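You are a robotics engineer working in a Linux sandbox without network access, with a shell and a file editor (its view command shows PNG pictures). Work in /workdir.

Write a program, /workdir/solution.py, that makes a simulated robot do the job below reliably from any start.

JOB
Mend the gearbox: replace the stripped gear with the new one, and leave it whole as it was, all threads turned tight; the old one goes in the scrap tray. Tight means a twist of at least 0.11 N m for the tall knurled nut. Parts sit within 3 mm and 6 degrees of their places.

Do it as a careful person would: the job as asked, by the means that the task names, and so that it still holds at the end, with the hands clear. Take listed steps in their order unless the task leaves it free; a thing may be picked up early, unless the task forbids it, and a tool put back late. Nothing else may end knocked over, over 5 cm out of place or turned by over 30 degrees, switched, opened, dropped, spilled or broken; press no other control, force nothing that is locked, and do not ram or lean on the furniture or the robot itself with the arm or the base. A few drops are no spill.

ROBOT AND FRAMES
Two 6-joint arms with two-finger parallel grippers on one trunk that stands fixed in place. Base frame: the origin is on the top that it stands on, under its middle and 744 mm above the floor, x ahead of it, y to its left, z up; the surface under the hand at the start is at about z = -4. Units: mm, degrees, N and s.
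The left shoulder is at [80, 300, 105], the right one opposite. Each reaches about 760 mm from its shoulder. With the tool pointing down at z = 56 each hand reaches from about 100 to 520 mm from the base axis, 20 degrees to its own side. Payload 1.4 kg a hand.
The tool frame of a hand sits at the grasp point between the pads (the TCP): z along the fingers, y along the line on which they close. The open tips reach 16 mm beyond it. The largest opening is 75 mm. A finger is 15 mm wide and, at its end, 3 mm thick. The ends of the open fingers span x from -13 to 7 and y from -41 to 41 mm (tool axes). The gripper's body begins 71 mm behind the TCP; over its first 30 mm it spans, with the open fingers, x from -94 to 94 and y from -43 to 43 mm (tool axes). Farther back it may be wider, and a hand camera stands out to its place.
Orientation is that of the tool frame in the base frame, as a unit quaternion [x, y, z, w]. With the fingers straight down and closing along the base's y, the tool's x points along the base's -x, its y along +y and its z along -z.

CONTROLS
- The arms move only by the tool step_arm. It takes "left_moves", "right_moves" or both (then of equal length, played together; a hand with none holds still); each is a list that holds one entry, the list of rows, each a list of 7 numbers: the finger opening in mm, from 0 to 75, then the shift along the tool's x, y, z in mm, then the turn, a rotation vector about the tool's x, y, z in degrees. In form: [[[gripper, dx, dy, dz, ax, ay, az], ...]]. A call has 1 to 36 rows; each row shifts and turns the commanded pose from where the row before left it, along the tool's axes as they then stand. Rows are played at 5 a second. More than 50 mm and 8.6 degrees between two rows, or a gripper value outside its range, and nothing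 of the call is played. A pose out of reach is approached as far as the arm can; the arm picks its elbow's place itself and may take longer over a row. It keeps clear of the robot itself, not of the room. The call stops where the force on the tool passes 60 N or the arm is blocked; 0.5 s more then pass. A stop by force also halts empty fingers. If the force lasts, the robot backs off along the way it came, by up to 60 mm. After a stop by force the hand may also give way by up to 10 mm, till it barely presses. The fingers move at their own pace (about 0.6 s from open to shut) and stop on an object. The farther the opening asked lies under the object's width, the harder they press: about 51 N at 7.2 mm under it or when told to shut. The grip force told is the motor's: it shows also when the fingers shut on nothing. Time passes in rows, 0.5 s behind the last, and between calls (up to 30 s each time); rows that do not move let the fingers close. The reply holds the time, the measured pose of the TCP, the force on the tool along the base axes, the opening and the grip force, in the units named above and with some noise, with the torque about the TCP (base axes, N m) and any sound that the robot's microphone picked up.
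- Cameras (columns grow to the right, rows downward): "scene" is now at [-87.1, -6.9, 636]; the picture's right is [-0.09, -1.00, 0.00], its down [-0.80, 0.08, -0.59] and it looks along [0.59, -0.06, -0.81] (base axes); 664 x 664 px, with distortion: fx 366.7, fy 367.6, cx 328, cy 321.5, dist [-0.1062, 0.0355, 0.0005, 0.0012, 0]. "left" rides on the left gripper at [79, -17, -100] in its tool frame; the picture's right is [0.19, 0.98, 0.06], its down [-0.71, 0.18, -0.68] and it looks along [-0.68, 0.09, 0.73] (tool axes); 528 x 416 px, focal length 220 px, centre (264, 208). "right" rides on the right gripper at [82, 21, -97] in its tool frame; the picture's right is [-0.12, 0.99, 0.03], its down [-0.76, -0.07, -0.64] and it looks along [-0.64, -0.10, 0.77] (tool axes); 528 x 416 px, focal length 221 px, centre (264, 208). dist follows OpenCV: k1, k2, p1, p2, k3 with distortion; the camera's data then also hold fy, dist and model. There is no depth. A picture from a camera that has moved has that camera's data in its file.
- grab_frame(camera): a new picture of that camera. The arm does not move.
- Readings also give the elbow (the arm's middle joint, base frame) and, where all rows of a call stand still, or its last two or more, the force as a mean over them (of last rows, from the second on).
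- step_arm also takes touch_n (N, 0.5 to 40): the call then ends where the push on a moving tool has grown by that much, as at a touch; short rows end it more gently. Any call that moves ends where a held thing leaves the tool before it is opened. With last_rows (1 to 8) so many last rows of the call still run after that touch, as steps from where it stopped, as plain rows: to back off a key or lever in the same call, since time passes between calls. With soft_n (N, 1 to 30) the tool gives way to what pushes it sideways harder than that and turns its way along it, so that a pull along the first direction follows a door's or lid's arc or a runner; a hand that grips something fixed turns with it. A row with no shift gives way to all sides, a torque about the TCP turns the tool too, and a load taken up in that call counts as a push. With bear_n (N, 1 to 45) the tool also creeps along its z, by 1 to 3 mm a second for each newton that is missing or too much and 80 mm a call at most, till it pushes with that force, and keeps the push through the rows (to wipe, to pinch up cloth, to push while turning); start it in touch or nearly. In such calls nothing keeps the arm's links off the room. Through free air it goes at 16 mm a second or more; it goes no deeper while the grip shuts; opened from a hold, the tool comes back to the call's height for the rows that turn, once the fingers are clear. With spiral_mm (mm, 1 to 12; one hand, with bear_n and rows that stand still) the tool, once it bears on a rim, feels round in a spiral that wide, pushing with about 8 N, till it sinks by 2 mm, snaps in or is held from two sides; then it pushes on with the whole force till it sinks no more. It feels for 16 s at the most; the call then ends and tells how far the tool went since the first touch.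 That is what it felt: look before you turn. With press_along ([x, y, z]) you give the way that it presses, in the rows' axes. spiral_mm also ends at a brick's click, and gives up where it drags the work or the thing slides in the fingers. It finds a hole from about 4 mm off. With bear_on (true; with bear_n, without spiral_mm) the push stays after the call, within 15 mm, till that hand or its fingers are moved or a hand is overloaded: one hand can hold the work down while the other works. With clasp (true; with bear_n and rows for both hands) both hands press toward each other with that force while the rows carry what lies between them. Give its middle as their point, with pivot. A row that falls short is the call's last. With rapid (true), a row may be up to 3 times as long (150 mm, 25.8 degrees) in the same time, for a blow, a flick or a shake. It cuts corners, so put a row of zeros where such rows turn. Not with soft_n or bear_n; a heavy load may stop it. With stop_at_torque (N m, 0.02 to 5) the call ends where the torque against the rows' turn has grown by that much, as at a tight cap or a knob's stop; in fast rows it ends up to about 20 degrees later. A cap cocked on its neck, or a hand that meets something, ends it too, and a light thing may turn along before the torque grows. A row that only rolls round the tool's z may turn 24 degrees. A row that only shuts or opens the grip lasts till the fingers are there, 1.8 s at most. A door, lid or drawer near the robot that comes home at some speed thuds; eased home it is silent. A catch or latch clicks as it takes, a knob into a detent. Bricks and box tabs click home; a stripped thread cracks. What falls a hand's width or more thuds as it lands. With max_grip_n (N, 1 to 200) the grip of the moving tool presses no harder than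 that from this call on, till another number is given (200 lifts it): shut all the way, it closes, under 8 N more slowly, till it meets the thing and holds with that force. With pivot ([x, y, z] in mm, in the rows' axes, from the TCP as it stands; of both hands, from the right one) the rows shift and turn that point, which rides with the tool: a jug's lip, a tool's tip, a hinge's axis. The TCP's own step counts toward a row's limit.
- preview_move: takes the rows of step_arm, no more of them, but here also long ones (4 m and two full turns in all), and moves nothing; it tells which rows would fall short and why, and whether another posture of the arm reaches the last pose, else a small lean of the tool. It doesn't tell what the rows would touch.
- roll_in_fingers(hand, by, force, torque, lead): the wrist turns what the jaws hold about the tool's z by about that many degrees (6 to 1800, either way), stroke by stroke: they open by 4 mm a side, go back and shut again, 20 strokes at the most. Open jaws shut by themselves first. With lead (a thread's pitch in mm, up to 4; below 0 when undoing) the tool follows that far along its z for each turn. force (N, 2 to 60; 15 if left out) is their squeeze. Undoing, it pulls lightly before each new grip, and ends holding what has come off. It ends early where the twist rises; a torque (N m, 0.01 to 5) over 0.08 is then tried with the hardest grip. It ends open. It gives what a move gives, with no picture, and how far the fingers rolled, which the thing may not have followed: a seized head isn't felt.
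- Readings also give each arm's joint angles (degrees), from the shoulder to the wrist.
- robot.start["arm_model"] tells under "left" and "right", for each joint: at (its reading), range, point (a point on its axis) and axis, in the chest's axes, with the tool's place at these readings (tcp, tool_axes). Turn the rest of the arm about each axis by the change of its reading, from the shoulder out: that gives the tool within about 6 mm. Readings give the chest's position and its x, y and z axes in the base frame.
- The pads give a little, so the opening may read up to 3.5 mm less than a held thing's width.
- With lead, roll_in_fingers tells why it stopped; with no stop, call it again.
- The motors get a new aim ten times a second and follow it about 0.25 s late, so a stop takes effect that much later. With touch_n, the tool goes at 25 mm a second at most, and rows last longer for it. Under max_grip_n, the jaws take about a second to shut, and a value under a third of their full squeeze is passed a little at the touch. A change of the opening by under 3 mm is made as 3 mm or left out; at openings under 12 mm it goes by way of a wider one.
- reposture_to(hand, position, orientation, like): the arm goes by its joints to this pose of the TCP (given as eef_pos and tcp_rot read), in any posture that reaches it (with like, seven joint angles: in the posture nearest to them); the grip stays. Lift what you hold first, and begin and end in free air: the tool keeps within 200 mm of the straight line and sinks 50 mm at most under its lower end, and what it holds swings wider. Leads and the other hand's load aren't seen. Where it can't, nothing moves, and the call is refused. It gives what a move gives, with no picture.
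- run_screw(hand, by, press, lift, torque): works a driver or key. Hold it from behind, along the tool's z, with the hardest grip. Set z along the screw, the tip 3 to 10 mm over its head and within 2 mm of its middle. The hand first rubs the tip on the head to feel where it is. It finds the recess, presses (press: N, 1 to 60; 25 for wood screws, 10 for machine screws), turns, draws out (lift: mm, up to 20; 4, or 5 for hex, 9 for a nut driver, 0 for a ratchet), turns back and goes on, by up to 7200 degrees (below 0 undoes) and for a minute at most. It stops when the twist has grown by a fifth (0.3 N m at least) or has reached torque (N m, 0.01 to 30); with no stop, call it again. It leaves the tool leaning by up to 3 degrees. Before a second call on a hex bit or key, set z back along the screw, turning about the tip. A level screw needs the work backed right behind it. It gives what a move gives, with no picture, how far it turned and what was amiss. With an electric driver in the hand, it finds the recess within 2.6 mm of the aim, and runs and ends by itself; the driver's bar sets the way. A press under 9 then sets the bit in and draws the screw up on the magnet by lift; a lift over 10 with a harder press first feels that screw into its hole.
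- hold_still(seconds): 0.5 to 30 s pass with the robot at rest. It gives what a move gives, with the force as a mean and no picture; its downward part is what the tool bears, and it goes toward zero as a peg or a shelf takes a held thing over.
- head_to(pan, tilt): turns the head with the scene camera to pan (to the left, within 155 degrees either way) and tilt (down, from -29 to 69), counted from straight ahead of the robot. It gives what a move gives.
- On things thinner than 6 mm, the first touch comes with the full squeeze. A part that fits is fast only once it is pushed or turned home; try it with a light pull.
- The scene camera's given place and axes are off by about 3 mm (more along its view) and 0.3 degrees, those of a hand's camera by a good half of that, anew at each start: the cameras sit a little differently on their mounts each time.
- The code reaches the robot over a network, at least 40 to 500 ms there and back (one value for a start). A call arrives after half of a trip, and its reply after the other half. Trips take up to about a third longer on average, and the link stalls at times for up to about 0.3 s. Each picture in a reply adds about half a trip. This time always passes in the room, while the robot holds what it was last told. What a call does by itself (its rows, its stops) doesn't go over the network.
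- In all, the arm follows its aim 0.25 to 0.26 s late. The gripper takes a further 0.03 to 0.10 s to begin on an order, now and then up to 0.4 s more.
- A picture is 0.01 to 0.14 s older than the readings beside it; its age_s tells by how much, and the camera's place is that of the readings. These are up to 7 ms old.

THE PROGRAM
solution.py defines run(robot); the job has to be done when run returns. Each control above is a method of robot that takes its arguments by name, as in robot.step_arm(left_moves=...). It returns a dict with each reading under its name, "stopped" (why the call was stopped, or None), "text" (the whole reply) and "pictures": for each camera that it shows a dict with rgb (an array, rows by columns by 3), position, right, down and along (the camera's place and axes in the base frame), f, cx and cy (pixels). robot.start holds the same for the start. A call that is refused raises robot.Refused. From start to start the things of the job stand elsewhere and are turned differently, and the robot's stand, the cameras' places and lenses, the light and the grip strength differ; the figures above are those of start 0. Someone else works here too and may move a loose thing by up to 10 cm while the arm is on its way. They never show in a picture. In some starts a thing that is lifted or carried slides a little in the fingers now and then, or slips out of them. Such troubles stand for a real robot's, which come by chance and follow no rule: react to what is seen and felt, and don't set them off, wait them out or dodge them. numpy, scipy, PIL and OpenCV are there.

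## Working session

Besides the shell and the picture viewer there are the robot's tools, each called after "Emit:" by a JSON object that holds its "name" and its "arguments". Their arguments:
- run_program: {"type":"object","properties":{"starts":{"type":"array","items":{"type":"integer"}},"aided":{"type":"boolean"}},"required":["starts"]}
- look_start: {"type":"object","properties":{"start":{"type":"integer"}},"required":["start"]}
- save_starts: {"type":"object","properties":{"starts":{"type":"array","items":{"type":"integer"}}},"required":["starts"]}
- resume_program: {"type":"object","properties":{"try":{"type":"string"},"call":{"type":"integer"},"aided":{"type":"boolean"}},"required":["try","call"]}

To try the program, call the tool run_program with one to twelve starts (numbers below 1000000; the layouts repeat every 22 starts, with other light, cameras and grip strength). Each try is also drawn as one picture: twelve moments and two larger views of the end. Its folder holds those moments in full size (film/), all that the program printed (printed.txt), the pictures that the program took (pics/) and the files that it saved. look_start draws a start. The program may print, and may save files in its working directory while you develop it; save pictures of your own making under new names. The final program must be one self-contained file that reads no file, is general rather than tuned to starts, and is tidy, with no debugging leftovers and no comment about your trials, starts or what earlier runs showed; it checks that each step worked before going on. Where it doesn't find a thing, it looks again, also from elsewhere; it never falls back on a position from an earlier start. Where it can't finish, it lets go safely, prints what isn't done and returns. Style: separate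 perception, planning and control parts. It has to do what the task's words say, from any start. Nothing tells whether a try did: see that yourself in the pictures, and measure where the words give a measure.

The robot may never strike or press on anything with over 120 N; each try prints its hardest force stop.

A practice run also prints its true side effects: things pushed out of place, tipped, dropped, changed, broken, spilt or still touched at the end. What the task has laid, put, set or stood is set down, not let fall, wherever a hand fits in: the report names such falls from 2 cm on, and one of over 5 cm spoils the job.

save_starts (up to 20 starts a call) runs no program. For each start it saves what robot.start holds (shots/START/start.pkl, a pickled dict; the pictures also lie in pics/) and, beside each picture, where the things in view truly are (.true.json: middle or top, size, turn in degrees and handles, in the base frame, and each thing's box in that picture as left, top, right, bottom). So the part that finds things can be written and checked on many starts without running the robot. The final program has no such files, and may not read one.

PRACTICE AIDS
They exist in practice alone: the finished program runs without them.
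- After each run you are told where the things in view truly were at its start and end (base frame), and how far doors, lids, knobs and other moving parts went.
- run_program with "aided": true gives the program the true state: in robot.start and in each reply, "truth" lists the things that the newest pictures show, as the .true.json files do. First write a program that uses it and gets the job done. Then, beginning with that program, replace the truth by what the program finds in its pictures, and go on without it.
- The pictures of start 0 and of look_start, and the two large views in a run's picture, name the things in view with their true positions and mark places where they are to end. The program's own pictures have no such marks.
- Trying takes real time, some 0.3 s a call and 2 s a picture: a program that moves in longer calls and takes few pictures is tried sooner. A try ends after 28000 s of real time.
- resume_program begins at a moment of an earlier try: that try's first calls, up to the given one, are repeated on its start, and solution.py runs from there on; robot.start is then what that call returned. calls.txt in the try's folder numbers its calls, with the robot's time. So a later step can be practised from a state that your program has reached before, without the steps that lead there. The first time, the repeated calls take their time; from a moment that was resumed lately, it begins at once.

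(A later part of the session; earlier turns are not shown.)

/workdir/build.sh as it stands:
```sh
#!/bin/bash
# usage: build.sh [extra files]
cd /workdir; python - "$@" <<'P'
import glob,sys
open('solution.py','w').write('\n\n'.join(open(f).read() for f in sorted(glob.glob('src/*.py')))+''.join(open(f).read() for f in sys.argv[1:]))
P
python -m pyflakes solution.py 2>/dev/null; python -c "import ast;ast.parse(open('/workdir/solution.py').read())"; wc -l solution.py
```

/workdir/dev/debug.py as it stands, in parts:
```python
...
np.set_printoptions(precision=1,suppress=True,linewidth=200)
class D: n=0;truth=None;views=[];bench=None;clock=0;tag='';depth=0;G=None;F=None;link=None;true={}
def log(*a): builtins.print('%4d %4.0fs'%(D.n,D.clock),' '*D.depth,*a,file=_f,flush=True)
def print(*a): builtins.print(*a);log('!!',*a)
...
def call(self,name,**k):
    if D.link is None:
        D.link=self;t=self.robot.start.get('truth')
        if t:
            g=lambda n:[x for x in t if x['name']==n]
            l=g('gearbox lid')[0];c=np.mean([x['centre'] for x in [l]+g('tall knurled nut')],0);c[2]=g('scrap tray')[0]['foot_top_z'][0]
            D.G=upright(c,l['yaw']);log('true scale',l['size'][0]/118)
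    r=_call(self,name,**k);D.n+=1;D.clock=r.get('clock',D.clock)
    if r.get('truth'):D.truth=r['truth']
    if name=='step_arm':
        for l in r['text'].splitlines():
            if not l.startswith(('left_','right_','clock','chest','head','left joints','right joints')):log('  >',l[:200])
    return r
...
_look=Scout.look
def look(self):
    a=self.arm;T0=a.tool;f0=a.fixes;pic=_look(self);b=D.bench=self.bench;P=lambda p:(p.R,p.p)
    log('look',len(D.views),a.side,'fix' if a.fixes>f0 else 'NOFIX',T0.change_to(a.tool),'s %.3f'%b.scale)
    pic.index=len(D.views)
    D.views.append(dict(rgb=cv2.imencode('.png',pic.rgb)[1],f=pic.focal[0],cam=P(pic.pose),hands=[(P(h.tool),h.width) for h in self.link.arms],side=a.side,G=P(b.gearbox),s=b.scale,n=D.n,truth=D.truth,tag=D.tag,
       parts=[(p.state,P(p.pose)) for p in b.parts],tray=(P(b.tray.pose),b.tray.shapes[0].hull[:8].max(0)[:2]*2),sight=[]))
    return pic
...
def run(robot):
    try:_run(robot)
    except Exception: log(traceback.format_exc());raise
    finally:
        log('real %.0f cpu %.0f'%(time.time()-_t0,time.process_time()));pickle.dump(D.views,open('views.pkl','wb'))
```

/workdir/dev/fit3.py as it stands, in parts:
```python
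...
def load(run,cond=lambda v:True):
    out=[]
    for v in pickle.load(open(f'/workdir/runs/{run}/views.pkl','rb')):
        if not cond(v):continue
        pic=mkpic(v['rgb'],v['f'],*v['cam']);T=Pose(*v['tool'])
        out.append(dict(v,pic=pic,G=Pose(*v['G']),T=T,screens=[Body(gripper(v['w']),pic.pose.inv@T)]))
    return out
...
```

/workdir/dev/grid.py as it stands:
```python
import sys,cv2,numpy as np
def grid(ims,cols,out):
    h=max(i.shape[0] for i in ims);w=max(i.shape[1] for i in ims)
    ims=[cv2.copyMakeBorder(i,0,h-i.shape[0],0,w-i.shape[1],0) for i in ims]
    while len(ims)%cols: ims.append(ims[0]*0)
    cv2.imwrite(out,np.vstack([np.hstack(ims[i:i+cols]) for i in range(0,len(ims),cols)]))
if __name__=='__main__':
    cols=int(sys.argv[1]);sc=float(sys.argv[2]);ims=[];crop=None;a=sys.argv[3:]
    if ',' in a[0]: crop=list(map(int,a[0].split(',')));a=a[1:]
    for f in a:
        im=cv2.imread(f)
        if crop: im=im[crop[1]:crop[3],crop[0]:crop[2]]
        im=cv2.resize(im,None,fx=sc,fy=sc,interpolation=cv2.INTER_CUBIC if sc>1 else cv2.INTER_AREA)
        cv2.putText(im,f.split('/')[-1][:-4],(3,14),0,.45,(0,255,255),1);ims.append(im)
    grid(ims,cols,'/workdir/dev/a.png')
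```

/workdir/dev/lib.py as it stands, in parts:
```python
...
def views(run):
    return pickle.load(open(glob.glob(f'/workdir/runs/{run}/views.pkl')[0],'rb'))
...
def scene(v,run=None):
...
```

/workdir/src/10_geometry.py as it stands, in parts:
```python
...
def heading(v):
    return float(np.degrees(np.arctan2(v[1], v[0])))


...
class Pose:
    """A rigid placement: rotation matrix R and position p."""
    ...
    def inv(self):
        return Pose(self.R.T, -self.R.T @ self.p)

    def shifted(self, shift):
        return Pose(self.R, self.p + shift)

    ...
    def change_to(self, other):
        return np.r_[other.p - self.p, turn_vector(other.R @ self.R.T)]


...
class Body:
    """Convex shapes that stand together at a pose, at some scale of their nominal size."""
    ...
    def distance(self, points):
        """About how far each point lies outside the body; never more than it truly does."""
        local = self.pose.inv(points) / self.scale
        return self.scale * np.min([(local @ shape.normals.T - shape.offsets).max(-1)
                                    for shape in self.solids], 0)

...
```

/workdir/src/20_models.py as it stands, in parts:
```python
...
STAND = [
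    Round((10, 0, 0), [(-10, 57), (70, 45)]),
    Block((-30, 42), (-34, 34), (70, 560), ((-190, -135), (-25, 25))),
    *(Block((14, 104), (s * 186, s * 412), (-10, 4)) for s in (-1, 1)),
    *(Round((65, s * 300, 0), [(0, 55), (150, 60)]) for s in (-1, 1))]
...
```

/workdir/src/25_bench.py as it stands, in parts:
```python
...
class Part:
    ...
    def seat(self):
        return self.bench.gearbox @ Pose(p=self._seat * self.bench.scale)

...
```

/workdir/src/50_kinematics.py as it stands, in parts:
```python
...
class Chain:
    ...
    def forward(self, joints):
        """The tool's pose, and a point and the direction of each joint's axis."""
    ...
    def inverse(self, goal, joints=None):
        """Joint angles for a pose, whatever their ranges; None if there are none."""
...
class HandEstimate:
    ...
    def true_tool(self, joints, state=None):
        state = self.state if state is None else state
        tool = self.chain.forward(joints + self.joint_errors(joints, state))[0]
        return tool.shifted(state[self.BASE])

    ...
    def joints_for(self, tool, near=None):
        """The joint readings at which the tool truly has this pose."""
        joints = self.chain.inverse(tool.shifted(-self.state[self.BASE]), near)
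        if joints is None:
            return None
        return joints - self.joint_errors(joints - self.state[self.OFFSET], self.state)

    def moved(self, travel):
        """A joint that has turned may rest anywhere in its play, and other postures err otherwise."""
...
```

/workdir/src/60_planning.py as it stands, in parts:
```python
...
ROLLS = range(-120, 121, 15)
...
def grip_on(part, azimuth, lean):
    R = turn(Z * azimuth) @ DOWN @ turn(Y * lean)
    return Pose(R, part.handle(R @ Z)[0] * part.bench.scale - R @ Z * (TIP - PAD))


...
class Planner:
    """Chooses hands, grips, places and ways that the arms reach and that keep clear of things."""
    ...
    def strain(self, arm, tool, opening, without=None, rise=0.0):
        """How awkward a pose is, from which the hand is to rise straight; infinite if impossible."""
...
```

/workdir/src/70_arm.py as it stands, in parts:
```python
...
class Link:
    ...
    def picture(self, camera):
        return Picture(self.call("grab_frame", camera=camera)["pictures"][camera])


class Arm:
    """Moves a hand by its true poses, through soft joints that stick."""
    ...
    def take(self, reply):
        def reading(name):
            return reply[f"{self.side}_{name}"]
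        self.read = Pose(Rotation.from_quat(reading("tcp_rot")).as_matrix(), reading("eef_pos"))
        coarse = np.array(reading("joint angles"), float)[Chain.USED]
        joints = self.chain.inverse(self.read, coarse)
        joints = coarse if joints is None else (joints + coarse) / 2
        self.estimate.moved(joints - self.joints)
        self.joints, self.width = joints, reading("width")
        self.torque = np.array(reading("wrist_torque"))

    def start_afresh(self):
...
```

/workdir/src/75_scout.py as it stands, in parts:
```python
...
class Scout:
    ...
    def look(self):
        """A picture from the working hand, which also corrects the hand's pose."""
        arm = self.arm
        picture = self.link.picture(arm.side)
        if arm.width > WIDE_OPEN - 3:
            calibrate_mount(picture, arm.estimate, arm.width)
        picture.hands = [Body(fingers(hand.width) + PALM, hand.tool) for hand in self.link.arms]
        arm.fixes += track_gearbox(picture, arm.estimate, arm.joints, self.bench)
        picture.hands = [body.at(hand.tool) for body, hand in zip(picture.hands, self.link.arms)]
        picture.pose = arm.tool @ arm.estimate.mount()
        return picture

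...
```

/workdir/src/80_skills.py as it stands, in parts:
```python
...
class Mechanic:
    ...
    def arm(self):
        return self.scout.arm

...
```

View /workdir/dev/a.png

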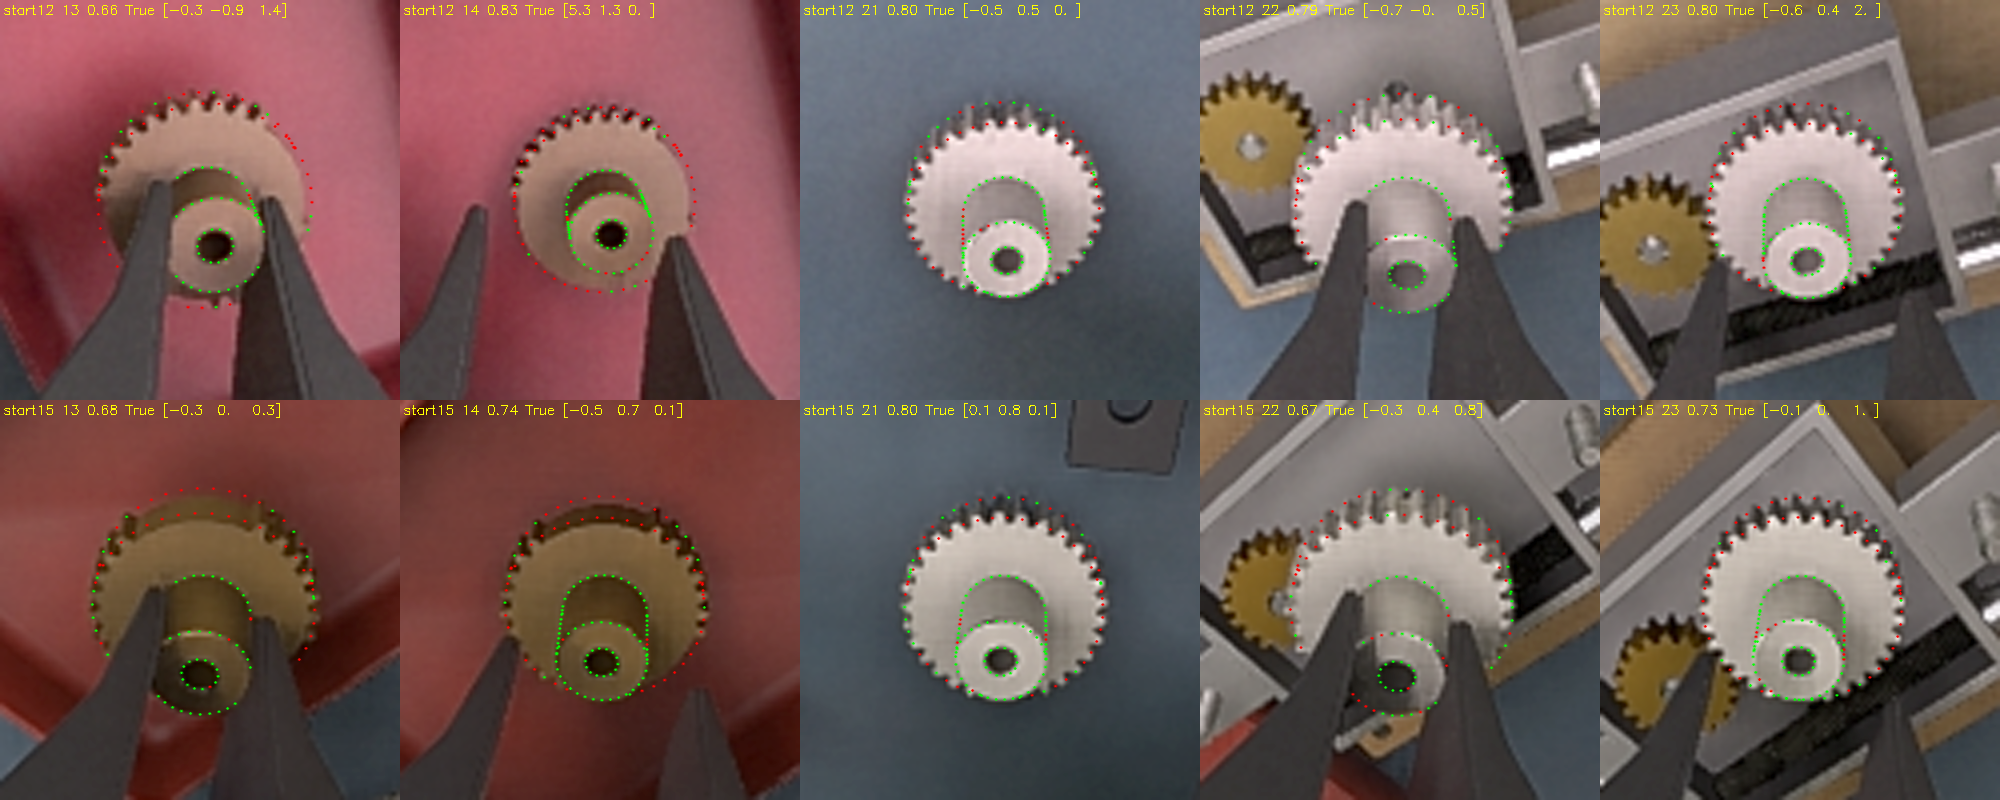

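```bash
cd /workdir && python - <<'E'
p='/workdir/src/70_arm.py';s=open(p).read()
s=s.replace('''        joints = coarse if joints is None else (joints + coarse) / 2
        self.estimate.moved(joints - self.joints)
        self.joints, self.width = joints, reading("width")
        self.torque = np.array(reading("wrist_torque"))
''','''        self._note(coarse if joints is None else (joints + coarse) / 2)
        self.width, self.torque = reading("width"), np.array(reading("wrist_torque"))

    def take_camera(self, camera):
        """A picture's own data tell where the motors had got to by then."""
        joints = self.chain.inverse(camera @ self.estimate.given_mount.inv, self.joints)
        if joints is not None:
            self._note(joints)

    def _note(self, joints):
        self.estimate.moved(joints - self.joints)
        self.joints = joints
''')
open(p,'w').write(s)
p='/workdir/src/75_scout.py';s=open(p).read()
s=s.replace('''        picture = self.link.picture(arm.side)
''','''        picture = self.link.picture(arm.side)
        arm.take_camera(picture.pose)
''')
open(p,'w').write(s)
p='/workdir/dev/debug.py';s=open(p).read()
s=s.replace("a=self.arm;T0=a.tool;f0=a.fixes;pic=_look(self)","a=self.arm;q0=a.joints;st0=a.estimate.state.copy();f0=a.fixes;pic=_look(self);T0=a.estimate.true_tool(a.joints,st0);drift=a.chain.forward(q0)[0].change_to(a.chain.forward(a.joints)[0])[:3]")
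s=s.replace("'s %.3f'%b.scale)","'s %.3f'%b.scale,'drift',drift)")
s=s.replace("sight=[]))","sight=[],q=a.joints,state=a.estimate.state.copy(),fix=a.fixes>f0,hist=len(D.hist),mount=P(a.estimate.given_mount)))")
s=s.replace("link=None;true={}","link=None;hist=[]")
s=s.replace("    if r.get('truth'):D.truth=r['truth']\n","    if r.get('truth'):D.truth=r['truth']\n    D.hist.append((D.n,D.tag,[(a.joints,a.target,a.width,a.torque) for a in self.arms]))\n")
s=s.replace("open('views.pkl','wb'))","open('views.pkl','wb'));pickle.dump(D.hist,open('hist.pkl','wb'))")
open(p,'w').write(s)
E
./build.sh dev/debug.py
```

```text
2173 solution.py
```

Emit:
{"name": "run_program", "arguments": {"starts": [0,1,3,7,10,14,19,20], "aided": true}}

```text
start 0: the program ran to its end; ended at 890 s after 676 calls; force stops 0; side effects: none; picture: runs/013_start0/film.png
truly, at the start (base frame, mm): new gear middle [262.0, -15.0, 7.0], turned 78.0 degrees; gearbox lid middle [326.0, 124.0, 75.0], turned -96.0 degrees; tall knurled nut middle [332.0, 169.0, 78.0], turned -96.0 degrees; tall knurled nut middle [321.0, 79.0, 78.0], turned -96.0 degrees; scrap top [388.0, -29.0, 0.0], turned 103.0 degrees; scrap tray middle [388.0, -29.0, 9.0], turned 103.0 degrees; gearbox leaflet middle [614.0, 94.0, 124.0], turned -86.0 degrees
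truly, at the end (base frame, mm): gearbox lid middle [326.0, 124.0, 75.0], turned -97.0 degrees; tall knurled nut middle [332.0, 169.0, 78.0], turned -157.0 degrees; tall knurled nut middle [321.0, 79.0, 78.0], turned -177.0 degrees; stripped gear middle [388.0, -31.0, 11.0], turned 173.0 degrees; scrap top [388.0, -29.0, 0.0], turned 103.0 degrees; scrap tray middle [388.0, -29.0, 9.0], turned 103.0 degrees; gearbox leaflet middle [614.0, 94.0, 124.0], turned -86.0 degrees
The inner nut is tight, at 0.32 N m.
The outer nut is tight, at 0.28 N m.
The gearbox is mended.

start 1: the program ran to its end; ended at 1544 s after 1019 calls; force stops 0; side effects: none; picture: runs/013_start1/film.png
truly, at the start (base frame, mm): new gear middle [214.0, -42.0, 9.0], turned 79.0 degrees; gearbox lid middle [325.0, 55.0, 80.0], turned -91.0 degrees; tall knurled nut middle [326.0, 102.0, 84.0], turned 52.0 degrees; tall knurled nut middle [324.0, 7.0, 84.0], turned 138.0 degrees; scrap top [380.0, -131.0, 1.0], turned -148.0 degrees; scrap tray middle [380.0, -131.0, 10.0], turned -148.0 degrees; gearbox leaflet middle [586.0, 149.0, 123.0], turned -93.0 degrees
truly, at the end (base frame, mm): gearbox lid middle [325.0, 55.0, 80.0], turned -91.0 degrees; tall knurled nut middle [326.0, 102.0, 83.0], turned -73.0 degrees; tall knurled nut middle [324.0, 7.0, 83.0], turned 58.0 degrees; stripped gear middle [383.0, -130.0, 13.0], turned -128.0 degrees; scrap top [380.0, -131.0, 1.0], turned -148.0 degrees; scrap tray middle [380.0, -131.0, 10.0], turned -148.0 degrees; gearbox leaflet middle [586.0, 149.0, 123.0], turned -93.0 degrees
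The inner nut is tight, at 0.25 N m.
The outer nut is tight, at 0.47 N m.
The gearbox is mended.

start 3: the program ran to its end; ended at 824 s after 574 calls; force stops 0; side effects: none; picture: runs/013_start3/film.png
truly, at the start (base frame, mm): new gear middle [88.0, -98.0, 4.0], turned -69.0 degrees; gearbox lid middle [301.0, 47.0, 74.0], turned -83.0 degrees; tall knurled nut middle [295.0, 93.0, 76.0], turned -83.0 degrees; tall knurled nut middle [306.0, 1.0, 76.0], turned -83.0 degrees; scrap top [388.0, -82.0, -4.0], turned -11.0 degrees; gearbox leaflet middle [526.0, 232.0, 125.0], turned -87.0 degrees; scrap tray middle [388.0, -82.0, 6.0], turned -11.0 degrees
truly, at the end (base frame, mm): gearbox lid middle [300.0, 47.0, 74.0], turned -83.0 degrees; tall knurled nut middle [295.0, 93.0, 76.0], turned -98.0 degrees; tall knurled nut middle [306.0, 1.0, 76.0], turned 148.0 degrees; stripped gear middle [387.0, -81.0, 8.0], turned 157.0 degrees; scrap top [388.0, -82.0, -4.0], turned -11.0 degrees; gearbox leaflet middle [526.0, 232.0, 125.0], turned -87.0 degrees; scrap tray middle [388.0, -82.0, 6.0], turned -11.0 degrees
The inner nut is tight, at 0.46 N m.
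The outer nut is tight, at 0.68 N m.
The gearbox is mended.

start 7: the program ran to its end; ended at 964 s after 665 calls; force stops 0; side effects: none; picture: runs/013_start7/film.png
truly, at the start (base frame, mm): new gear middle [367.0, 88.0, 5.0], turned 80.0 degrees; gearbox lid middle [269.0, 116.0, 76.0], turned -91.0 degrees; tall knurled nut middle [270.0, 163.0, 79.0], turned -91.0 degrees; tall knurled nut middle [267.0, 68.0, 79.0], turned -91.0 degrees; scrap top [369.0, -94.0, -3.0], turned -91.0 degrees; scrap tray middle [369.0, -94.0, 6.0], turned -91.0 degrees; gearbox leaflet middle [557.0, 73.0, 127.0], turned -98.0 degrees
truly, at the end (base frame, mm): gearbox lid middle [268.0, 116.0, 76.0], turned -92.0 degrees; tall knurled nut middle [270.0, 163.0, 79.0], turned 144.0 degrees; tall knurled nut middle [267.0, 68.0, 79.0], turned -145.0 degrees; stripped gear middle [371.0, -93.0, 8.0], turned 150.0 degrees; scrap top [369.0, -94.0, -3.0], turned -91.0 degrees; scrap tray middle [369.0, -94.0, 6.0], turned -91.0 degrees; gearbox leaflet middle [557.0, 73.0, 127.0], turned -98.0 degrees
The inner nut is tight, at 0.57 N m.
The outer nut is tight, at 0.68 N m.
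The gearbox is mended.

start 10: the program ran to its end; ended at 557 s after 333 calls; force stops 0; side effects: none; picture: runs/013_start10/film.png
truly, at the start (base frame, mm): new gear middle [17.0, 136.0, 9.0], turned 69.0 degrees; gearbox lid middle [252.0, 134.0, 76.0], turned -85.0 degrees; tall knurled nut middle [248.0, 178.0, 79.0], turned -85.0 degrees; tall knurled nut middle [255.0, 89.0, 80.0], turned 108.0 degrees; scrap top [326.0, -26.0, 2.0], turned -100.0 degrees; gearbox leaflet middle [575.0, 90.0, 136.0], turned -87.0 degrees; scrap tray middle [326.0, -26.0, 12.0], turned -100.0 degrees
truly, at the end (base frame, mm): new gear middle [17.0, 136.0, 9.0], turned 69.0 degrees; gearbox lid middle [129.0, 86.0, 12.0], turned -55.0 degrees; tall knurled nut middle [389.0, 169.0, 11.0], turned -50.0 degrees; tall knurled nut middle [219.0, 23.0, 11.0], turned -9.0 degrees; stripped gear middle [335.0, -29.0, 13.0], turned -101.0 degrees; scrap top [326.0, -26.0, 2.0], turned -100.0 degrees; gearbox leaflet middle [575.0, 90.0, 136.0], turned -87.0 degrees; scrap tray middle [326.0, -26.0, 12.0], turned -100.0 degrees
Trouble: the new gear isn't to be found.
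Trouble: the right hand stopped: stopped in row 5 (right hand): the arm was blocked (forearm on something outside); the commanded pose is now the measured one.
Trouble: there is no clear way for the right hand.
Trouble: there is no clear way for the right hand.
Trouble: there is no clear way for the right hand.
Trouble: there is no clear way for the right hand.
Not done: fit the new gear, fit the lid, screw on the inner nut, screw on the outer nut.

start 14: the program ran to its end; ended at 758 s after 574 calls; force stops 0; side effects: none; picture: runs/013_start14/film.png
truly, at the start (base frame, mm): new gear middle [103.0, -8.0, 7.0], turned 141.0 degrees; gearbox lid middle [212.0, 54.0, 76.0], turned -96.0 degrees; tall knurled nut middle [217.0, 99.0, 80.0], turned -14.0 degrees; tall knurled nut middle [208.0, 8.0, 80.0], turned 177.0 degrees; scrap top [271.0, -84.0, -1.0], turned 92.0 degrees; scrap tray middle [271.0, -84.0, 9.0], turned 92.0 degrees; gearbox leaflet middle [458.0, -70.0, 119.0], turned -98.0 degrees
truly, at the end (base frame, mm): gearbox lid middle [213.0, 54.0, 76.0], turned -96.0 degrees; tall knurled nut middle [217.0, 99.0, 79.0], turned -108.0 degrees; tall knurled nut middle [208.0, 8.0, 79.0], turned -58.0 degrees; stripped gear middle [271.0, -86.0, 11.0], turned -73.0 degrees; scrap top [271.0, -84.0, -1.0], turned 92.0 degrees; scrap tray middle [271.0, -84.0, 9.0], turned 92.0 degrees; gearbox leaflet middle [458.0, -70.0, 119.0], turned -98.0 degrees
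The inner nut is tight, at 0.33 N m.
Trouble: the outer nut isn't where it should be.
The outer nut is tight, at 0.28 N m.
The gearbox is mended.

start 19: the program ran to its end; ended at 896 s after 585 calls; force stops 0; side effects: none; picture: runs/013_start19/film.png
truly, at the start (base frame, mm): new gear middle [265.0, 194.0, 4.0], turned 51.0 degrees; gearbox lid middle [251.0, 45.0, 73.0], turned -129.0 degrees; tall knurled nut middle [280.0, 81.0, 77.0], turned -40.0 degrees; tall knurled nut middle [222.0, 10.0, 77.0], turned 72.0 degrees; scrap top [108.0, -126.0, -3.0], turned 82.0 degrees; scrap tray middle [108.0, -126.0, 7.0], turned 82.0 degrees; gearbox leaflet middle [491.0, -81.0, 128.0], turned -138.0 degrees
truly, at the end (base frame, mm): gearbox lid middle [251.0, 46.0, 73.0], turned -129.0 degrees; tall knurled nut middle [280.0, 81.0, 76.0], turned -101.0 degrees; tall knurled nut middle [222.0, 10.0, 76.0], turned 109.0 degrees; stripped gear middle [116.0, -127.0, 8.0], turned -74.0 degrees; scrap top [108.0, -126.0, -3.0], turned 82.0 degrees; scrap tray middle [108.0, -126.0, 7.0], turned 82.0 degrees; gearbox leaflet middle [491.0, -81.0, 128.0], turned -138.0 degrees
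The inner nut is tight, at 0.32 N m.
The outer nut is tight, at 0.26 N m.
The gearbox is mended.

start 20: the program ran to its end; ended at 953 s after 758 calls; force stops 0; side effects: none; picture: runs/013_start20/film.png
truly, at the start (base frame, mm): new gear middle [414.0, 143.0, 7.0], turned -37.0 degrees; gearbox lid middle [314.0, 29.0, 78.0], turned -84.0 degrees; tall knurled nut middle [309.0, 76.0, 81.0], turned -84.0 degrees; tall knurled nut middle [319.0, -18.0, 81.0], turned -84.0 degrees; scrap top [434.0, -152.0, -1.0], turned -70.0 degrees; scrap tray middle [434.0, -152.0, 8.0], turned -70.0 degrees; gearbox leaflet middle [619.0, 103.0, 127.0], turned -79.0 degrees
truly, at the end (base frame, mm): gearbox lid middle [313.0, 29.0, 78.0], turned -84.0 degrees; tall knurled nut middle [309.0, 76.0, 81.0], turned -114.0 degrees; tall knurled nut middle [319.0, -18.0, 81.0], turned 109.0 degrees; stripped gear middle [434.0, -153.0, 11.0], turned -119.0 degrees; scrap top [434.0, -152.0, -1.0], turned -70.0 degrees; scrap tray middle [434.0, -152.0, 8.0], turned -70.0 degrees; gearbox leaflet middle [619.0, 103.0, 127.0], turned -79.0 degrees
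The inner nut is tight, at 0.33 N m.
The outer nut is tight, at 0.40 N m.
The gearbox is mended.
```

```bash
cd /workdir; sed -n '/fit new gear/,$p' runs/013_start10/log.txt | grep -v " look [0-9]" | cut -c1-150 | head -40; for s in 0 1 3 7 14 19 20; do echo "== $s"; grep -E "lower|stance|grasp|!!|>|real" runs/013_start$s/log.txt | awk '{$1="";$2="";printf "%s;",$0}' | sed 's/at \[[^]]*\]//g; s/  */ /g' | cut -c1-1100; echo; done
```

```text
 176  268s  fit new gear
 183  284s    look_round [ 21.5 137.    5. ] 2 
 185  290s     look_round [ 20.5 132.6  21.6] 1 
 185  290s    _measure new gear lost [-10.2  -2.8  65.1] tilt 0 | true-est [ -12.6 -230.8  -54.1] tilt 0 
 191  299s    look_round [256.3 135.7  87.1] 3 cpu 1.1
 197  308s    look_round [176.3 188.8  20. ] 3 
 203  318s    look_round [265.2  36.1  20. ] 3 
 209  327s    look_round [360.9 145.1  20. ] 3 
 215  336s    look_round [349.3 274.6  20. ] 3 
 221  344s    look_round [165.6 308.3  20. ] 3 
 227  354s    look_round [333.3 -25.1  20. ] 3 
 233  362s    look_round [ 110. -130.    5.] 3 
 239  373s    look_round [110.   0.   5.] 3 
 245  383s    look_round [110. 130.   5.] 3 
 247  392s     look_round [ 20.7 136.1  18. ] 1 
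 247  392s    _measure new gear lost [-10.2  -2.8  65.1] tilt 0 | true-est [ -12.6 -230.8  -54.1] tilt 0 
 260  413s    look_round [ 240. -130.    5.] 3 cpu 1.6
 266  421s    look_round [240.   0.   5.] 3 
 267  428s    look_round [240. 130.   5.] 0 
 273  435s    look_round [ 370. -130.    5.] 3 
 279  443s    look_round [370.   0.   5.] 3 
 286  454s    look_round [370. 130.   5.] 3 
 286  454s  !! Trouble: the new gear isn't to be found.
 286  454s  recover
 288  459s  fit new gear
 294  472s    look_round [ 21.8 136.8   5. ] 2 
 296  479s     look_round [ 20.7 131.9  20.7] 1 
 296  479s    _measure new gear lost [-10.2  -2.8  65.1] tilt 0 | true-est [ -12.6 -230.8  -54.1] tilt 0 
 298  487s       > the right forearm leant on something, up to 12 N
 300  489s       > the right forearm leant on something, up to 59 N
 300  489s       > hardest press of base, trunk or arm so far: 54 N
 300  489s       > stops so far: 1
 300  489s       > stopped in row 5 (right hand): the arm was blocked (forearm on something outside); the commanded pose is now the measured one
 300  489s  !! Trouble: the right hand stopped: stopped in row 5 (right hand): the arm was blocked (forearm on something outside); the commanded pose 
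 300  489s  recover
 301  490s     > the right forearm leant on something, up to 4 N
 301  490s     > hardest press of base, trunk or arm so far: 54 N
 301  490s     > stops so far: 1
 302  491s     > the right forearm leant on something, up to 8 N
 302  491s     > hardest press of base, trunk or arm so far: 54 N
== 0
 stance left 17 lean 0; lower -0.8; stance left 17 lean 0; lower -0.1; grasp left lean 0 world 0 roll -63 ; lower 0.4; grasp left lean 0 world 0 roll -4 ; lower 0.1; grasp left lean 0 world 0 roll -4 ; lower 19.0; lower 0.7; grasp left lean 0 world 0 roll -13 ; lower 0.8; grasp left lean 0 world 0 roll 34 ; lower 3.4; stance left 17 lean 0; !! The inner nut is tight, at 0.32 N m.; grasp left lean 0 world 0 roll -40 ; lower 4.5; stance left 17 lean 0; !! The outer nut is tight, at 0.28 N m.; !! The gearbox is mended.; real 696 cpu 23;

== 1
 stance right 5 lean 0; lower -1.2; stance left 16 lean 0; lower -3.5; grasp left lean 0 world 0 roll -48 ; lower -0.0; grasp left lean 16 world 16 roll -89 ; lower -0.2; grasp left lean 0 world 0 roll 8 ; lower 1.2; grasp left lean 0 world 0 roll -1 ; lower 0.5; grasp left lean 0 world 0 roll 23 ; lower 5.3; stance left 16 lean 0; !! The inner nut is tight, at 0.25 N m.; grasp left lean 0 world 0 roll 10 ; lower 5.3; stance right 5 lean 0; !! The outer nut is tight, at 0.47 N m.; !! The gearbox is mended.; real 1032 cpu 27;

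== 3
 stance right 17 lean 0; lower 0.4; stance left 17 lean 0; lower -0.6; grasp left lean 0 world 0 roll -37 ; lower 1.5; grasp left lean 0 world 0 roll 2 ; lower -0.6; grasp left lean 0 world 1 roll -25 ; lower 1.0; grasp left lean 0 world 0 roll 14 ; lower -0.1; grasp left lean 0 world 0 roll -3 ; lower 3.7; stance left 17 lean 0; !! The inner nut is tight, at 0.46 N m.; grasp left lean 0 world 0 roll -5 ; lower 4.2; stance right 17 lean 0; !! The outer nut is tight, at 0.68 N m.; !! The gearbox is mended.; real 603 cpu 24;

== 7
 stance left 16 lean 0; lower -0.7; stance left 17 lean 0; lower -2.2; grasp left lean 0 world 0 roll -50 ; lower 2.3; grasp left lean 0 world 0 roll 9 ; lower -0.2; grasp left lean 0 world 0 roll 14 ; lower 1.3; grasp left lean 0 world 0 roll 12 ; lower 0.8; grasp left lean 0 world 0 roll -66 ; lower 5.5; stance left 17 lean 0; !! The inner nut is tight, at 0.57 N m.; grasp left lean 0 world 0 roll 9 ; lower 4.7; stance left 16 lean 0; !! The outer nut is tight, at 0.68 N m.; !! The gearbox is mended.; real 694 cpu 24;

== 14
 stance left 17 lean 0; lower -0.3; stance left 17 lean 0; lower -1.6; grasp left lean 0 world 0 roll -37 ; lower 0.4; grasp left lean 0 world 0 roll 2 ; lower -0.3; grasp left lean 16 world 16 roll 18 ; lower -0.7; grasp left lean 0 world 0 roll 43 ; lower 0.4; grasp left lean 0 world 0 roll -70 ; lower 5.7; stance left 17 lean 0; !! The inner nut is tight, at 0.33 N m.; grasp left lean 0 world 0 roll 2 ; !! Trouble: the outer nut isn't where it should be.; grasp left lean 0 world 0 roll 21 ; lower 2.7; stance left 17 lean 0; !! The outer nut is tight, at 0.28 N m.; !! The gearbox is mended.; real 576 cpu 29;

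== 19
 stance left 17 lean 0; lower -0.3; stance left 17 lean 0; lower -0.9; grasp left lean 0 world 0 roll -76 ; lower 0.6; grasp left lean 0 world 0 roll 3 ; lower 8.1; grasp left lean 8 world 8 roll 2 ; lower 0.9; grasp left lean 0 world 0 roll 2 ; lower 0.3; grasp left lean 0 world 0 roll 23 ; lower 3.7; stance left 17 lean 0; !! The inner nut is tight, at 0.32 N m.; grasp left lean 0 world 0 roll -28 ; lower 4.9; stance left 17 lean 0; !! The outer nut is tight, at 0.26 N m.; !! The gearbox is mended.; real 678 cpu 24;

== 20
 stance right 17 lean 0; lower -2.7; stance left 17 lean 0; lower -1.9; grasp left lean 0 world 0 roll -37 ; lower 0.2; grasp right lean 8 world 8 roll 3 ; lower -2.4; grasp left lean 0 world 0 roll -44 ; lower -0.2; grasp left lean 0 world 0 roll 14 ; lower 0.2; grasp left lean 0 world 0 roll -50 ; lower 3.5; stance left 17 lean 0; !! The inner nut is tight, at 0.33 N m.; grasp left lean 0 world 0 roll -87 ; lower 4.0; stance left 5 lean 0; !! The outer nut is tight, at 0.40 N m.; !! The gearbox is mended.; real 720 cpu 26;
```

```bash
cd /workdir && grep -h " look [0-9]" runs/013_start{1,3,20}/log.txt | sed 's/.*look//' | awk 'NR%3==0' | cut -c1-120; grep -h "take \|check_hold" runs/013_start{0,1,3,7,19,20}/log.txt | grep -v strip | grep "take new\|check_hold.*1[01][0-9]\.[0-9 ]*\] tilt" | cut -c12-150
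```

```text
 2 left fix [ 0.3  1.  -1.   0.1  0.2  0. ] s 0.979 drift [ 0.1 -0.2  0.3]
 5 right fix [-0.3 -0.4 -0.5  0.  -0.1 -0. ] s 0.979 drift [-0.2 -0.2 -0.5]
 8 right fix [ 0.1 -0.7  0.1  0.  -0.1 -0.1] s 0.979 drift [ 0.7 -0.2 -0. ]
 11 left NOFIX [0. 0. 0. 0. 0. 0.] s 0.981 drift [0.1 0.4 0.1]
 14 left fix [ 0.2  0.1 -0.5  0.1  0.  -0. ] s 0.984 drift [ 0.4 -0.3  0.4]
 17 left fix [ 2.2  1.7 -1.3  0.1  0.   0.2] s 0.984 drift [-0.9 -0.5 -0.4]
 20 left NOFIX [ 0.  0.  0.  0. -0. -0.] s 0.983 drift [-0.2 -0.4  0.6]
 23 left fix [ 0.1 -0.2 -0.   0.  -0.1 -0.1] s 0.982 drift [ 0.2 -0.1  0.5]
 26 left fix [-0.  -0.3  0.8 -0.1  0.   0. ] s 0.983 drift [0.2 0.2 0.6]
 29 left fix [-0.5 -0.3  0.2  0.  -0.1 -0. ] s 0.984 drift [ 0.4 -0.5  0.6]
 32 left fix [-0.3 -0.7  0.3 -0.1 -0.  -0.1] s 0.984 drift [ 0.1 -0.1  0. ]
 35 left fix [ 0.5  1.1 -2.2  0.   0.2 -0.2] s 0.984 drift [ 0.4  0.5 -0.1]
 38 right fix [-0.5 -0.5  0.3  0.1  0.2 -0. ] s 0.983 drift [ 0.4 -0.2 -0.2]
 1 left fix [ 0.4 -0.  -1.3  0.   0.1 -0. ] s 0.957 drift [-0.8 -0.4 -0. ]
 4 right fix [ 0.9 -0.1 -0.9 -0.2 -0.2 -0. ] s 0.964 drift [-0.1  0.2  0. ]
 7 right NOFIX [0. 0. 0. 0. 0. 0.] s 0.964 drift [ 0.  -0.2 -0. ]
 10 left fix [ 0.6  1.4 -3.7  0.6  0.1 -0.2] s 0.967 drift [ 0.1  0.4 -0.6]
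 13 left fix [ 0.2  1.9  0.3  0.1 -0.1  0.3] s 0.965 drift [-0.4  0.1  0.1]
 16 left fix [ 1.1  0.6 -0.3 -0.  -0.1  0.2] s 0.963 drift [ 0.3  0.1 -0.1]
 19 left NOFIX [ 0. -0. -0. -0. -0. -0.] s 0.963 drift [1.  0.4 0.1]
 22 left NOFIX [ 0. -0. -0. -0.  0. -0.] s 0.962 drift [-0.4  0.   0.4]
 25 left fix [ 0.3 -1.3  1.5 -0.3 -0.1 -0.2] s 0.962 drift [-0.4 -0.1  0.1]
 28 left fix [-0.5 -0.9 -0.3 -0.  -0.  -0.1] s 0.963 drift [-0.3  0.  -0.1]
 31 left fix [-0.8 -0.4  2.  -0.3 -0.2 -0.1] s 0.963 drift [-0.7  0.2 -0.4]
 34 left fix [ 0.3  0.9 -0.3 -0.1  0.   0.3] s 0.962 drift [-0.1  0.3 -0. ]
 37 left fix [ 0.4  0.3 -0.3  0.   0.1  0.1] s 0.962 drift [ 0.3 -0.4  0.2]
 0 left fix [-2.6  3.1 -2.4  0.1  0.3 -0.5] s 0.976 drift [0.  0.  0.1]
 3 right fix [-5.2  9.6 -0.8  0.4 -3.8 -1.9] s 0.975 drift [ 0.5 -0.4 -0.3]
 6 right fix [-1.   0.9  0.7  0.1 -0.2  0.1] s 0.975 drift [ 0.5 -0.1  0.4]
 9 left fix [ 0.8 -0.6  1.8 -0.2 -0.   0.3] s 0.978 drift [0.  0.  0.2]
 12 left fix [-0.6 -1.5 -0.2 -0.1 -0.1 -0.2] s 0.979 drift [ 0.1 -0.2  0.2]
 15 right fix [-0.3 -1.1  0.8 -0.3  0.2  0. ] s 0.980 drift [ 0.1  0.4 -0.1]
 18 left fix [ 0.3  0.9  2.6 -0.4 -0.1  0.3] s 0.979 drift [-0.2 -0.2 -0.1]
 21 left fix [ 0.6  0.1  0.8 -0.  -0.   0.1] s 0.979 drift [-0.1  0.2 -0.2]
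 24 left fix [-0.5 -0.   0.3  0.   0.1 -0.1] s 0.978 drift [ 0.   0.3 -0.1]
 27 left fix [ 0.2  0.2 -0.7  0.1  0.  -0. ] s 0.979 drift [ 0.   0.1 -0.1]
 30 left fix [-0.3  0.6  1.   0.  -0.1  0. ] s 0.979 drift [-0.   0.1  0. ]
 33 left fix [-0.2 -1.1  0.7 -0.1 -0.3 -0.2] s 0.978 drift [0.1 0.3 0.3]
 36 left fix [-0.9 -0.8  0.3 -0.  -0.1 -0.2] s 0.977 drift [ 0.2 -0.1  0.2]
 39 left fix [ 0.7  0.2  0.2 -0.1  0.1  0.1] s 0.977 drift [-0.1 -0.3  0.7]
  take new gear held [142.5 -50.5  25.7] tilt 0 | true-est [ 1.5  0.9 -2.7] tilt 0 w 13.9 
  check_hold lid held [  1.1   0.9 106.9] tilt 0 | true-est [-0.2 -0.1  0.1] tilt 0 place [ 0.2  0.  33.6] 
  check_hold inner nut held [-45.1   0.2 105. ] tilt 0 | true-est [-0.2 -0.2  2. ] tilt 0 place [-0.9  0.  33.1] 
  check_hold outer nut held [ 45.6  -1.7 103. ] tilt 1 | true-est [-0.  -0.9  0. ] tilt 0 place [ 1.8  0.2 32.6] 
  take new gear held [  98.5 -107.9   26. ] tilt 0 | true-est [ 1.  -0.4 -1. ] tilt 0 w 14.4 
  check_hold new gear held [ -7.8  -2.4 101.5] tilt 0 | true-est [ 0.5  1.3 -1.5] tilt 0 place [-0.5  0.  25.7] 
  check_hold lid held [  2.1  -1.  109. ] tilt 0 | true-est [-0.4  0.1  0. ] tilt 0 place [ 0.1  0.  35.1] 
  check_hold inner nut held [-46.6  -0.7 109.7] tilt 0 | true-est [-0.8  0.8  1.3] tilt 0 place [ 0.4 -0.  34.3] 
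  check_hold outer nut held [ 47.2   1.5 110.7] tilt 0 | true-est [-0.6 -0.6  1.3] tilt 1 place [-0.2 -0.1 31.1] 
  take new gear held [ 117.1 -226.3   25.7] tilt 1 | true-est [ 0.1 -1.4 -4.7] tilt 0 w 14.1 
  check_hold lid held [  0.8  -0.3 104.7] tilt 0 | true-est [ 0.1 -0.4  1.3] tilt 0 place [-0.9  0.  34. ] 
  check_hold inner nut held [-47.2  -1.6 109.5] tilt 0 | true-est [0.7 0.5 1.5] tilt 0 place [-0.8 -0.2 32. ] 
  check_hold outer nut held [ 47.4  -2.1 105.1] tilt 0 | true-est [ 0.5 -1.5  0.9] tilt 1 place [ 0.  -0.  34.1] 
  take new gear held [26.4 98.9 24.8] tilt 0 | true-est [ 0.5  0.9 -1.8] tilt 0 w 14.5 
  check_hold lid held [  1.   -0.9 109.1] tilt 1 | true-est [-0.3 -0.7  0.9] tilt 0 place [-0.8 -0.  36.1] 
  check_hold inner nut held [-47.5   0.7 107.6] tilt 0 | true-est [ 0.2 -0.2  1.4] tilt 0 place [-0.1  0.  34. ] 
  check_hold outer nut held [ 50.4   0.8 109.2] tilt 0 | true-est [ 0.3 -0.5  1.8] tilt 1 place [-0.7  0.  33.2] 
  take new gear held [-123.3  -85.9   28.1] tilt 0 | true-est [-0.4  2.5 -4.1] tilt 0 w 13.9 
  check_hold lid held [  1.6  -0.3 104.1] tilt 0 | true-est [-0.7 -0.3  0.9] tilt 0 place [-0.7  0.  34.2] 
  check_hold inner nut held [-45.6  -0.5 105.9] tilt 1 | true-est [-0.5 -0.8  2.1] tilt 0 place [ 1.2 -0.  33.4] 
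  check_hold outer nut held [ 45.   -0.7 104.6] tilt 0 | true-est [0.7 0.4 0.4] tilt 1 place [ 0.1  0.  32.9] 
  take new gear held [-101.7  110.6   23.5] tilt 0 | true-est [-1.2  0.8  0.5] tilt 0 w 14.7 
  check_hold lid held [ -0.3   1.  107.8] tilt 0 | true-est [ 0.4 -0.   1.2] tilt 0 place [ 0.1 -0.  34.6] 
  check_hold inner nut held [-46.8   0.2 108.8] tilt 0 | true-est [-0.5 -1.2  2.2] tilt 1 place [-0.1  0.  33.5] 
  check_hold outer nut held [ 46.    0.4 109.2] tilt 1 | true-est [ 0.3 -0.2  1.8] tilt 1 place [ 0.3 -0.1 31.5] 
```

```bash
cd /workdir/dev && cat >> lib.py <<'E'
def arms_for(run,i):
    V=views(run);st=int(run.split('start')[1]);s=pickle.load(open(f'/workdir/shots/{st if st<40 else st%22}/start.pkl','rb'))
    arms=[Arm(None,side,s) for side in('left','right')]
    for a in arms:
        for v in V[:i+1]:
            if v['side']==a.side: a.estimate.state=v['state'].copy();a.estimate.given_mount=Pose(*v['mount']);a.joints=a.target=v['q'];a.calibrated=True
        if V[i]['side']!=a.side: a.joints=a.target=a._rest
    return arms
E
cat > t.py <<'E'
from lib import *
run='013_start1';V=views(run);pic,b=scene(V[2],run);arms=arms_for(run,2);P=Planner(b,arms);nut=b.nuts[0]
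for arm in arms:
  home=heading(nut.seat.inv(arm.chain.base));print(arm.side,arm.estimate.state[:9])
  for lean in(0,6,12):
    o=[]
    for roll in ROLLS[::2]:
        g=grip_on(nut,home+roll,lean);t=nut.seat@g;q=arm.estimate.joints_for(t.shifted(Z*11))
        o.append((int(q[3]),round(float(P.strain(arm,t,28,nut,nut.pin)),1)))
    print(lean,o)
H=pickle.load(open('../runs/013_start10/hist.pkl','rb'));a=arms_for('013_start10',60)[1]
for h in H[297:301]:
    T,p,_=a.chain.forward(h[2][1][0]);print(h[0],T.p,p[2:5].round().tolist(),Body(STAND[:2]).distance(np.linspace(p[2],p[3],20)).min())
R=[]
for run in sorted(glob.glob('../runs/013_*')):
    V=views(run[8:]);H=pickle.load(open(run+'/hist.pkl','rb'))
    for k,side in enumerate(('left','right')):
        Q=np.array([h[2][k][0] for h in H]);bb=np.zeros(6);B=[bb]
        for d in np.diff(Q,axis=0): bb=np.clip(bb-d,-.25,.25);B.append(bb)
        for v in [v for v in V if v['side']==side and v['fix']][3:]: R.append((B[v['hist']-1]/.25,v['state'][21:27]))
R=np.array(R);np.set_printoptions(precision=3)
print(len(R),'slope',(R[:,0]*R[:,1]).sum(0)/(R[:,0]**2).sum(0),'sd',R[:,1].std(0),'corr',[round(np.corrcoef(R[:,0,j],R[:,1,j])[0,1],2) for j in range(6)])
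E
python t.py; sed -n '/scrap strip/,/fit new/p' ../runs/013_start19/log.txt | cut -c1-150;sed -n '/fit outer/,/tighten/p' ../runs/013_start14/log.txt | grep -v "look [0-9]"| cut -c1-150
```

```text
left [-0.66 -0.37  0.37 -0.91 -1.48  3.93 -4.05 -0.36 -6.1 ]
0 [(79, inf), (82, 0.6), (85, inf), (88, inf), (90, inf), (88, inf), (85, inf), (82, 0.6), (79, 0.1)]
6 [(74, inf), (82, 0.6), (90, inf), (99, inf), (104, inf), (99, inf), (91, inf), (82, 0.7), (75, 0.0)]
 151  279s  scrap stripped gear
 151  279s    grasp left lean 0 world 0 roll 3 at [257.   49.7  50.3] 
 153  282s    look 12 left fix [ 0.4 -0.4  0.2  0.1 -0.   0. ] s 0.949 drift [-0.3 -0.5  0. ]
 167  301s   take stripped gear held [-10.1  -1.6  94.8] tilt 0 | true-est [-0.4  0.8  0.2] tilt 0 w 13.8 
 169  305s    look 13 left NOFIX [-0. -0.  0. -0.  0.  0.] s 0.949 drift [ 1.4  0.4 -0.6]
 169  305s      sight stripped gear 106 0.77 True [ 0. -0.  0.  0. -0. -0.]
 169  305s      sight stripped gear 105 0.70 True [ 1.8  0.   0.   0.1 -4.4 -0. ]
 169  305s   check_hold stripped gear held [223.   -1.6  53.7] tilt 0 | true-est [-1.   1.3 -2.7] tilt 1 place [ 0.5  0.  27. ] 
 174  312s    lower 8.1 
 177  316s    _let_go stripped gear loose [221.3  -0.1  23.1] tilt 0 | true-est [-2.5  3.6 -8.1] tilt 0 w 27.7 
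 178  316s     look 14 left NOFIX [-0. -0.  0. -0.  0. -0.] s 0.949 drift [ 1.1 -0.7  0.2]
 178  316s       sight stripped gear 149 0.73 True [-0.3 -1.4 -0.2 -0.  -0.   0. ]
 178  316s    confirm stripped gear moved [-0.3 -1.4 -0.2 -0.  -0.   0. ] 
 178  316s   _stand stripped gear loose [222.6   0.6  23. ] tilt 0 | true-est [-3.7  3.  -8. ] tilt 0 w 27.7 
 178  316s  fit new gear
 393  537s  fit outer nut
 393  537s    grasp left lean 0 world 0 roll 2 at [149.7 -64.5  -4.9] 
 395  541s       sight outer nut 108 0.11 False [-4.  -3.3  0.   0.  -0.   0. ]
 402  549s     look_round [149.7 -64.5  28.1] 3 
 402  549s       sight outer nut 108 0.13 False [-1.5 -1.3 -0.   0.  -0.  -0. ]
 402  549s       sight outer nut 108 0.08 False [ 0.8 -0.3  0.   0.   0.  -0. ]
 402  549s       sight outer nut 107 0.04 False [-0.2 -0.   0.   0.  -0.  -0. ]
 402  549s       sight outer nut 108 0.05 False [-0.2 -0.  -0.1  0.  -0.   0. ]
 402  549s       sight outer nut 108 0.11 False [ 0.5 -0.   0.1 -0.   0.  -0. ]
 402  549s       sight outer nut 108 0.05 False [-0.1 -0.   0.   0.  -0.  -0. ]
 402  549s  !! Trouble: the outer nut isn't where it should be.
 402  549s  recover
 404  551s  fit outer nut
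 412  566s    look_round [123.5   3.6   5. ] 3 
 418  575s     look_round [118.3   2.4  19.7] 3 
 418  575s    _measure outer nut loose [ 60.8 -89.9  10.1] tilt 0 | true-est [-0.4  0.4  2.9] tilt 0 
 418  575s   find outer nut loose [ 60.8 -89.9  10.1] tilt 0 | true-est [-0.4  0.4  2.9] tilt 0 cpu 5.4
 418  575s    grasp left lean 0 world 0 roll 21 at [118.6   2.   -7.9] 
 420  577s       sight outer nut 108 0.69 True [ 0.5 -0.9  0.  -0.   0.   0. ]
 420  577s    confirm outer nut moved [ 0.5 -0.9  0.  -0.   0.   0. ] 
 428  586s   take outer nut held [ 60.9 -90.3  21.6] tilt 1 | true-est [-0.6  0.8  3.4] tilt 1 w 14.4 
 430  590s      sight outer nut 71 0.59 True [ 0. -0.  0.  0. -0.  0.]
 430  590s      sight outer nut 69 0.87 True [-0.3  0.4  1.7  0.7  0.4  0. ]
 430  590s   check_hold outer nut held [ 47.3  -1.9 107.9] tilt 1 | true-est [-1.1 -0.6  2.1] tilt 0 place [ 0.7 -0.1 31.5] 
 438  598s   lower 2.7 
 441  601s   _let_go outer nut loose [48.5 -0.3 85.1] tilt 1 | true-est [-2.6  0.8  2.9] tilt 0 w 28.3 
 442  601s      sight outer nut 105 0.96 True [-0.5 -0.3  1.3  0.2 -0.   0. ]
 442  601s   confirm outer nut moved [-0.5 -0.3  1.3  0.2 -0.   0. ] 
 442  601s  tighten outer nutTraceback (most recent call last):
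  File "/workdir/dev/t.py", line 9, in <module>
    o.append((int(q[3]),round(float(P.strain(arm,t,28,nut,nut.pin)),1)))
                  ~^^^
TypeError: 'NoneType' object is not subscriptable
```

```bash
cd /workdir/dev && sed -i 's/for lean in(0,6,12)/for lean in(0,-6,-12)/; s/o.append((int(q\[3\]),/o.append((None if q is None else int(q[3]),/' t.py && python t.py; python grid.py 2 0.8 ../runs/013_start10/film/*10*.png ../runs/013_start10/film/*11*.png; ls ../runs/013_start10/film
```

```text
left [-0.66 -0.37  0.37 -0.91 -1.48  3.93 -4.05 -0.36 -6.1 ]
0 [(79, inf), (82, 0.6), (85, inf), (88, inf), (90, inf), (88, inf), (85, inf), (82, 0.6), (79, 0.1)]
-6 [(84, inf), (82, 0.7), (80, 0.3), (79, 0.1), (79, 0.1), (79, 0.1), (80, 0.3), (82, 0.7), (84, 1.4)]
-12 [(89, inf), (83, 0.9), (76, 0.0), (71, 0.0), (69, 0.0), (71, 0.0), (76, 0.0), (82, 0.8), (89, inf)]
right [0. 0. 0. 0. 0. 0. 0. 0. 0.]
0 [(77, 1.4), (80, 0.2), (84, 1.3), (87, inf), (88, inf), (87, inf), (84, 1.3), (80, 0.2), (77, 1.4)]
-6 [(82, inf), (80, 0.3), (79, 0.0), (78, 0.0), (77, 0.0), (78, 0.0), (79, 0.0), (80, 0.3), (82, inf)]
-12 [(87, inf), (81, 0.4), (74, 0.0), (69, 0.0), (67, 0.0), (69, 0.0), (74, 0.0), (81, 0.4), (87, inf)]
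298 [ 264.11 -421.5    99.71] [[65.0, -302.0, 369.0], [290.0, -413.0, 343.0], [328.0, -431.0, 271.0]] 273.79487605200706
299 [ 264.11 -421.5    99.71] [[65.0, -302.0, 369.0], [290.0, -413.0, 343.0], [328.0, -431.0, 271.0]] 273.79487605200706
300 [ 246.99 -399.35  107.96] [[67.0, -304.0, 369.0], [293.0, -414.0, 348.0], [327.0, -430.0, 273.0]] 275.0316805731566
301 [ 247.04 -399.39  107.95] [[67.0, -304.0, 369.0], [293.0, -414.0, 348.0], [327.0, -430.0, 273.0]] 275.0409754985241
267 slope [ 0.052 -0.003  0.001  0.004  0.001  0.006] sd [0.071 0.029 0.018 0.024 0.035 0.021] corr [np.float64(0.69), np.float64(-0.09), np.float64(0.05), np.float64(0.16), np.float64(0.02), np.float64(0.26)]
00_0s.png
01_20s.png
02_57s.png
03_82s.png
04_104s.png
05_153s.png
06_198s.png
07_272s.png
08_342s.png
09_428s.png
10_527s.png
11_557s.png
```

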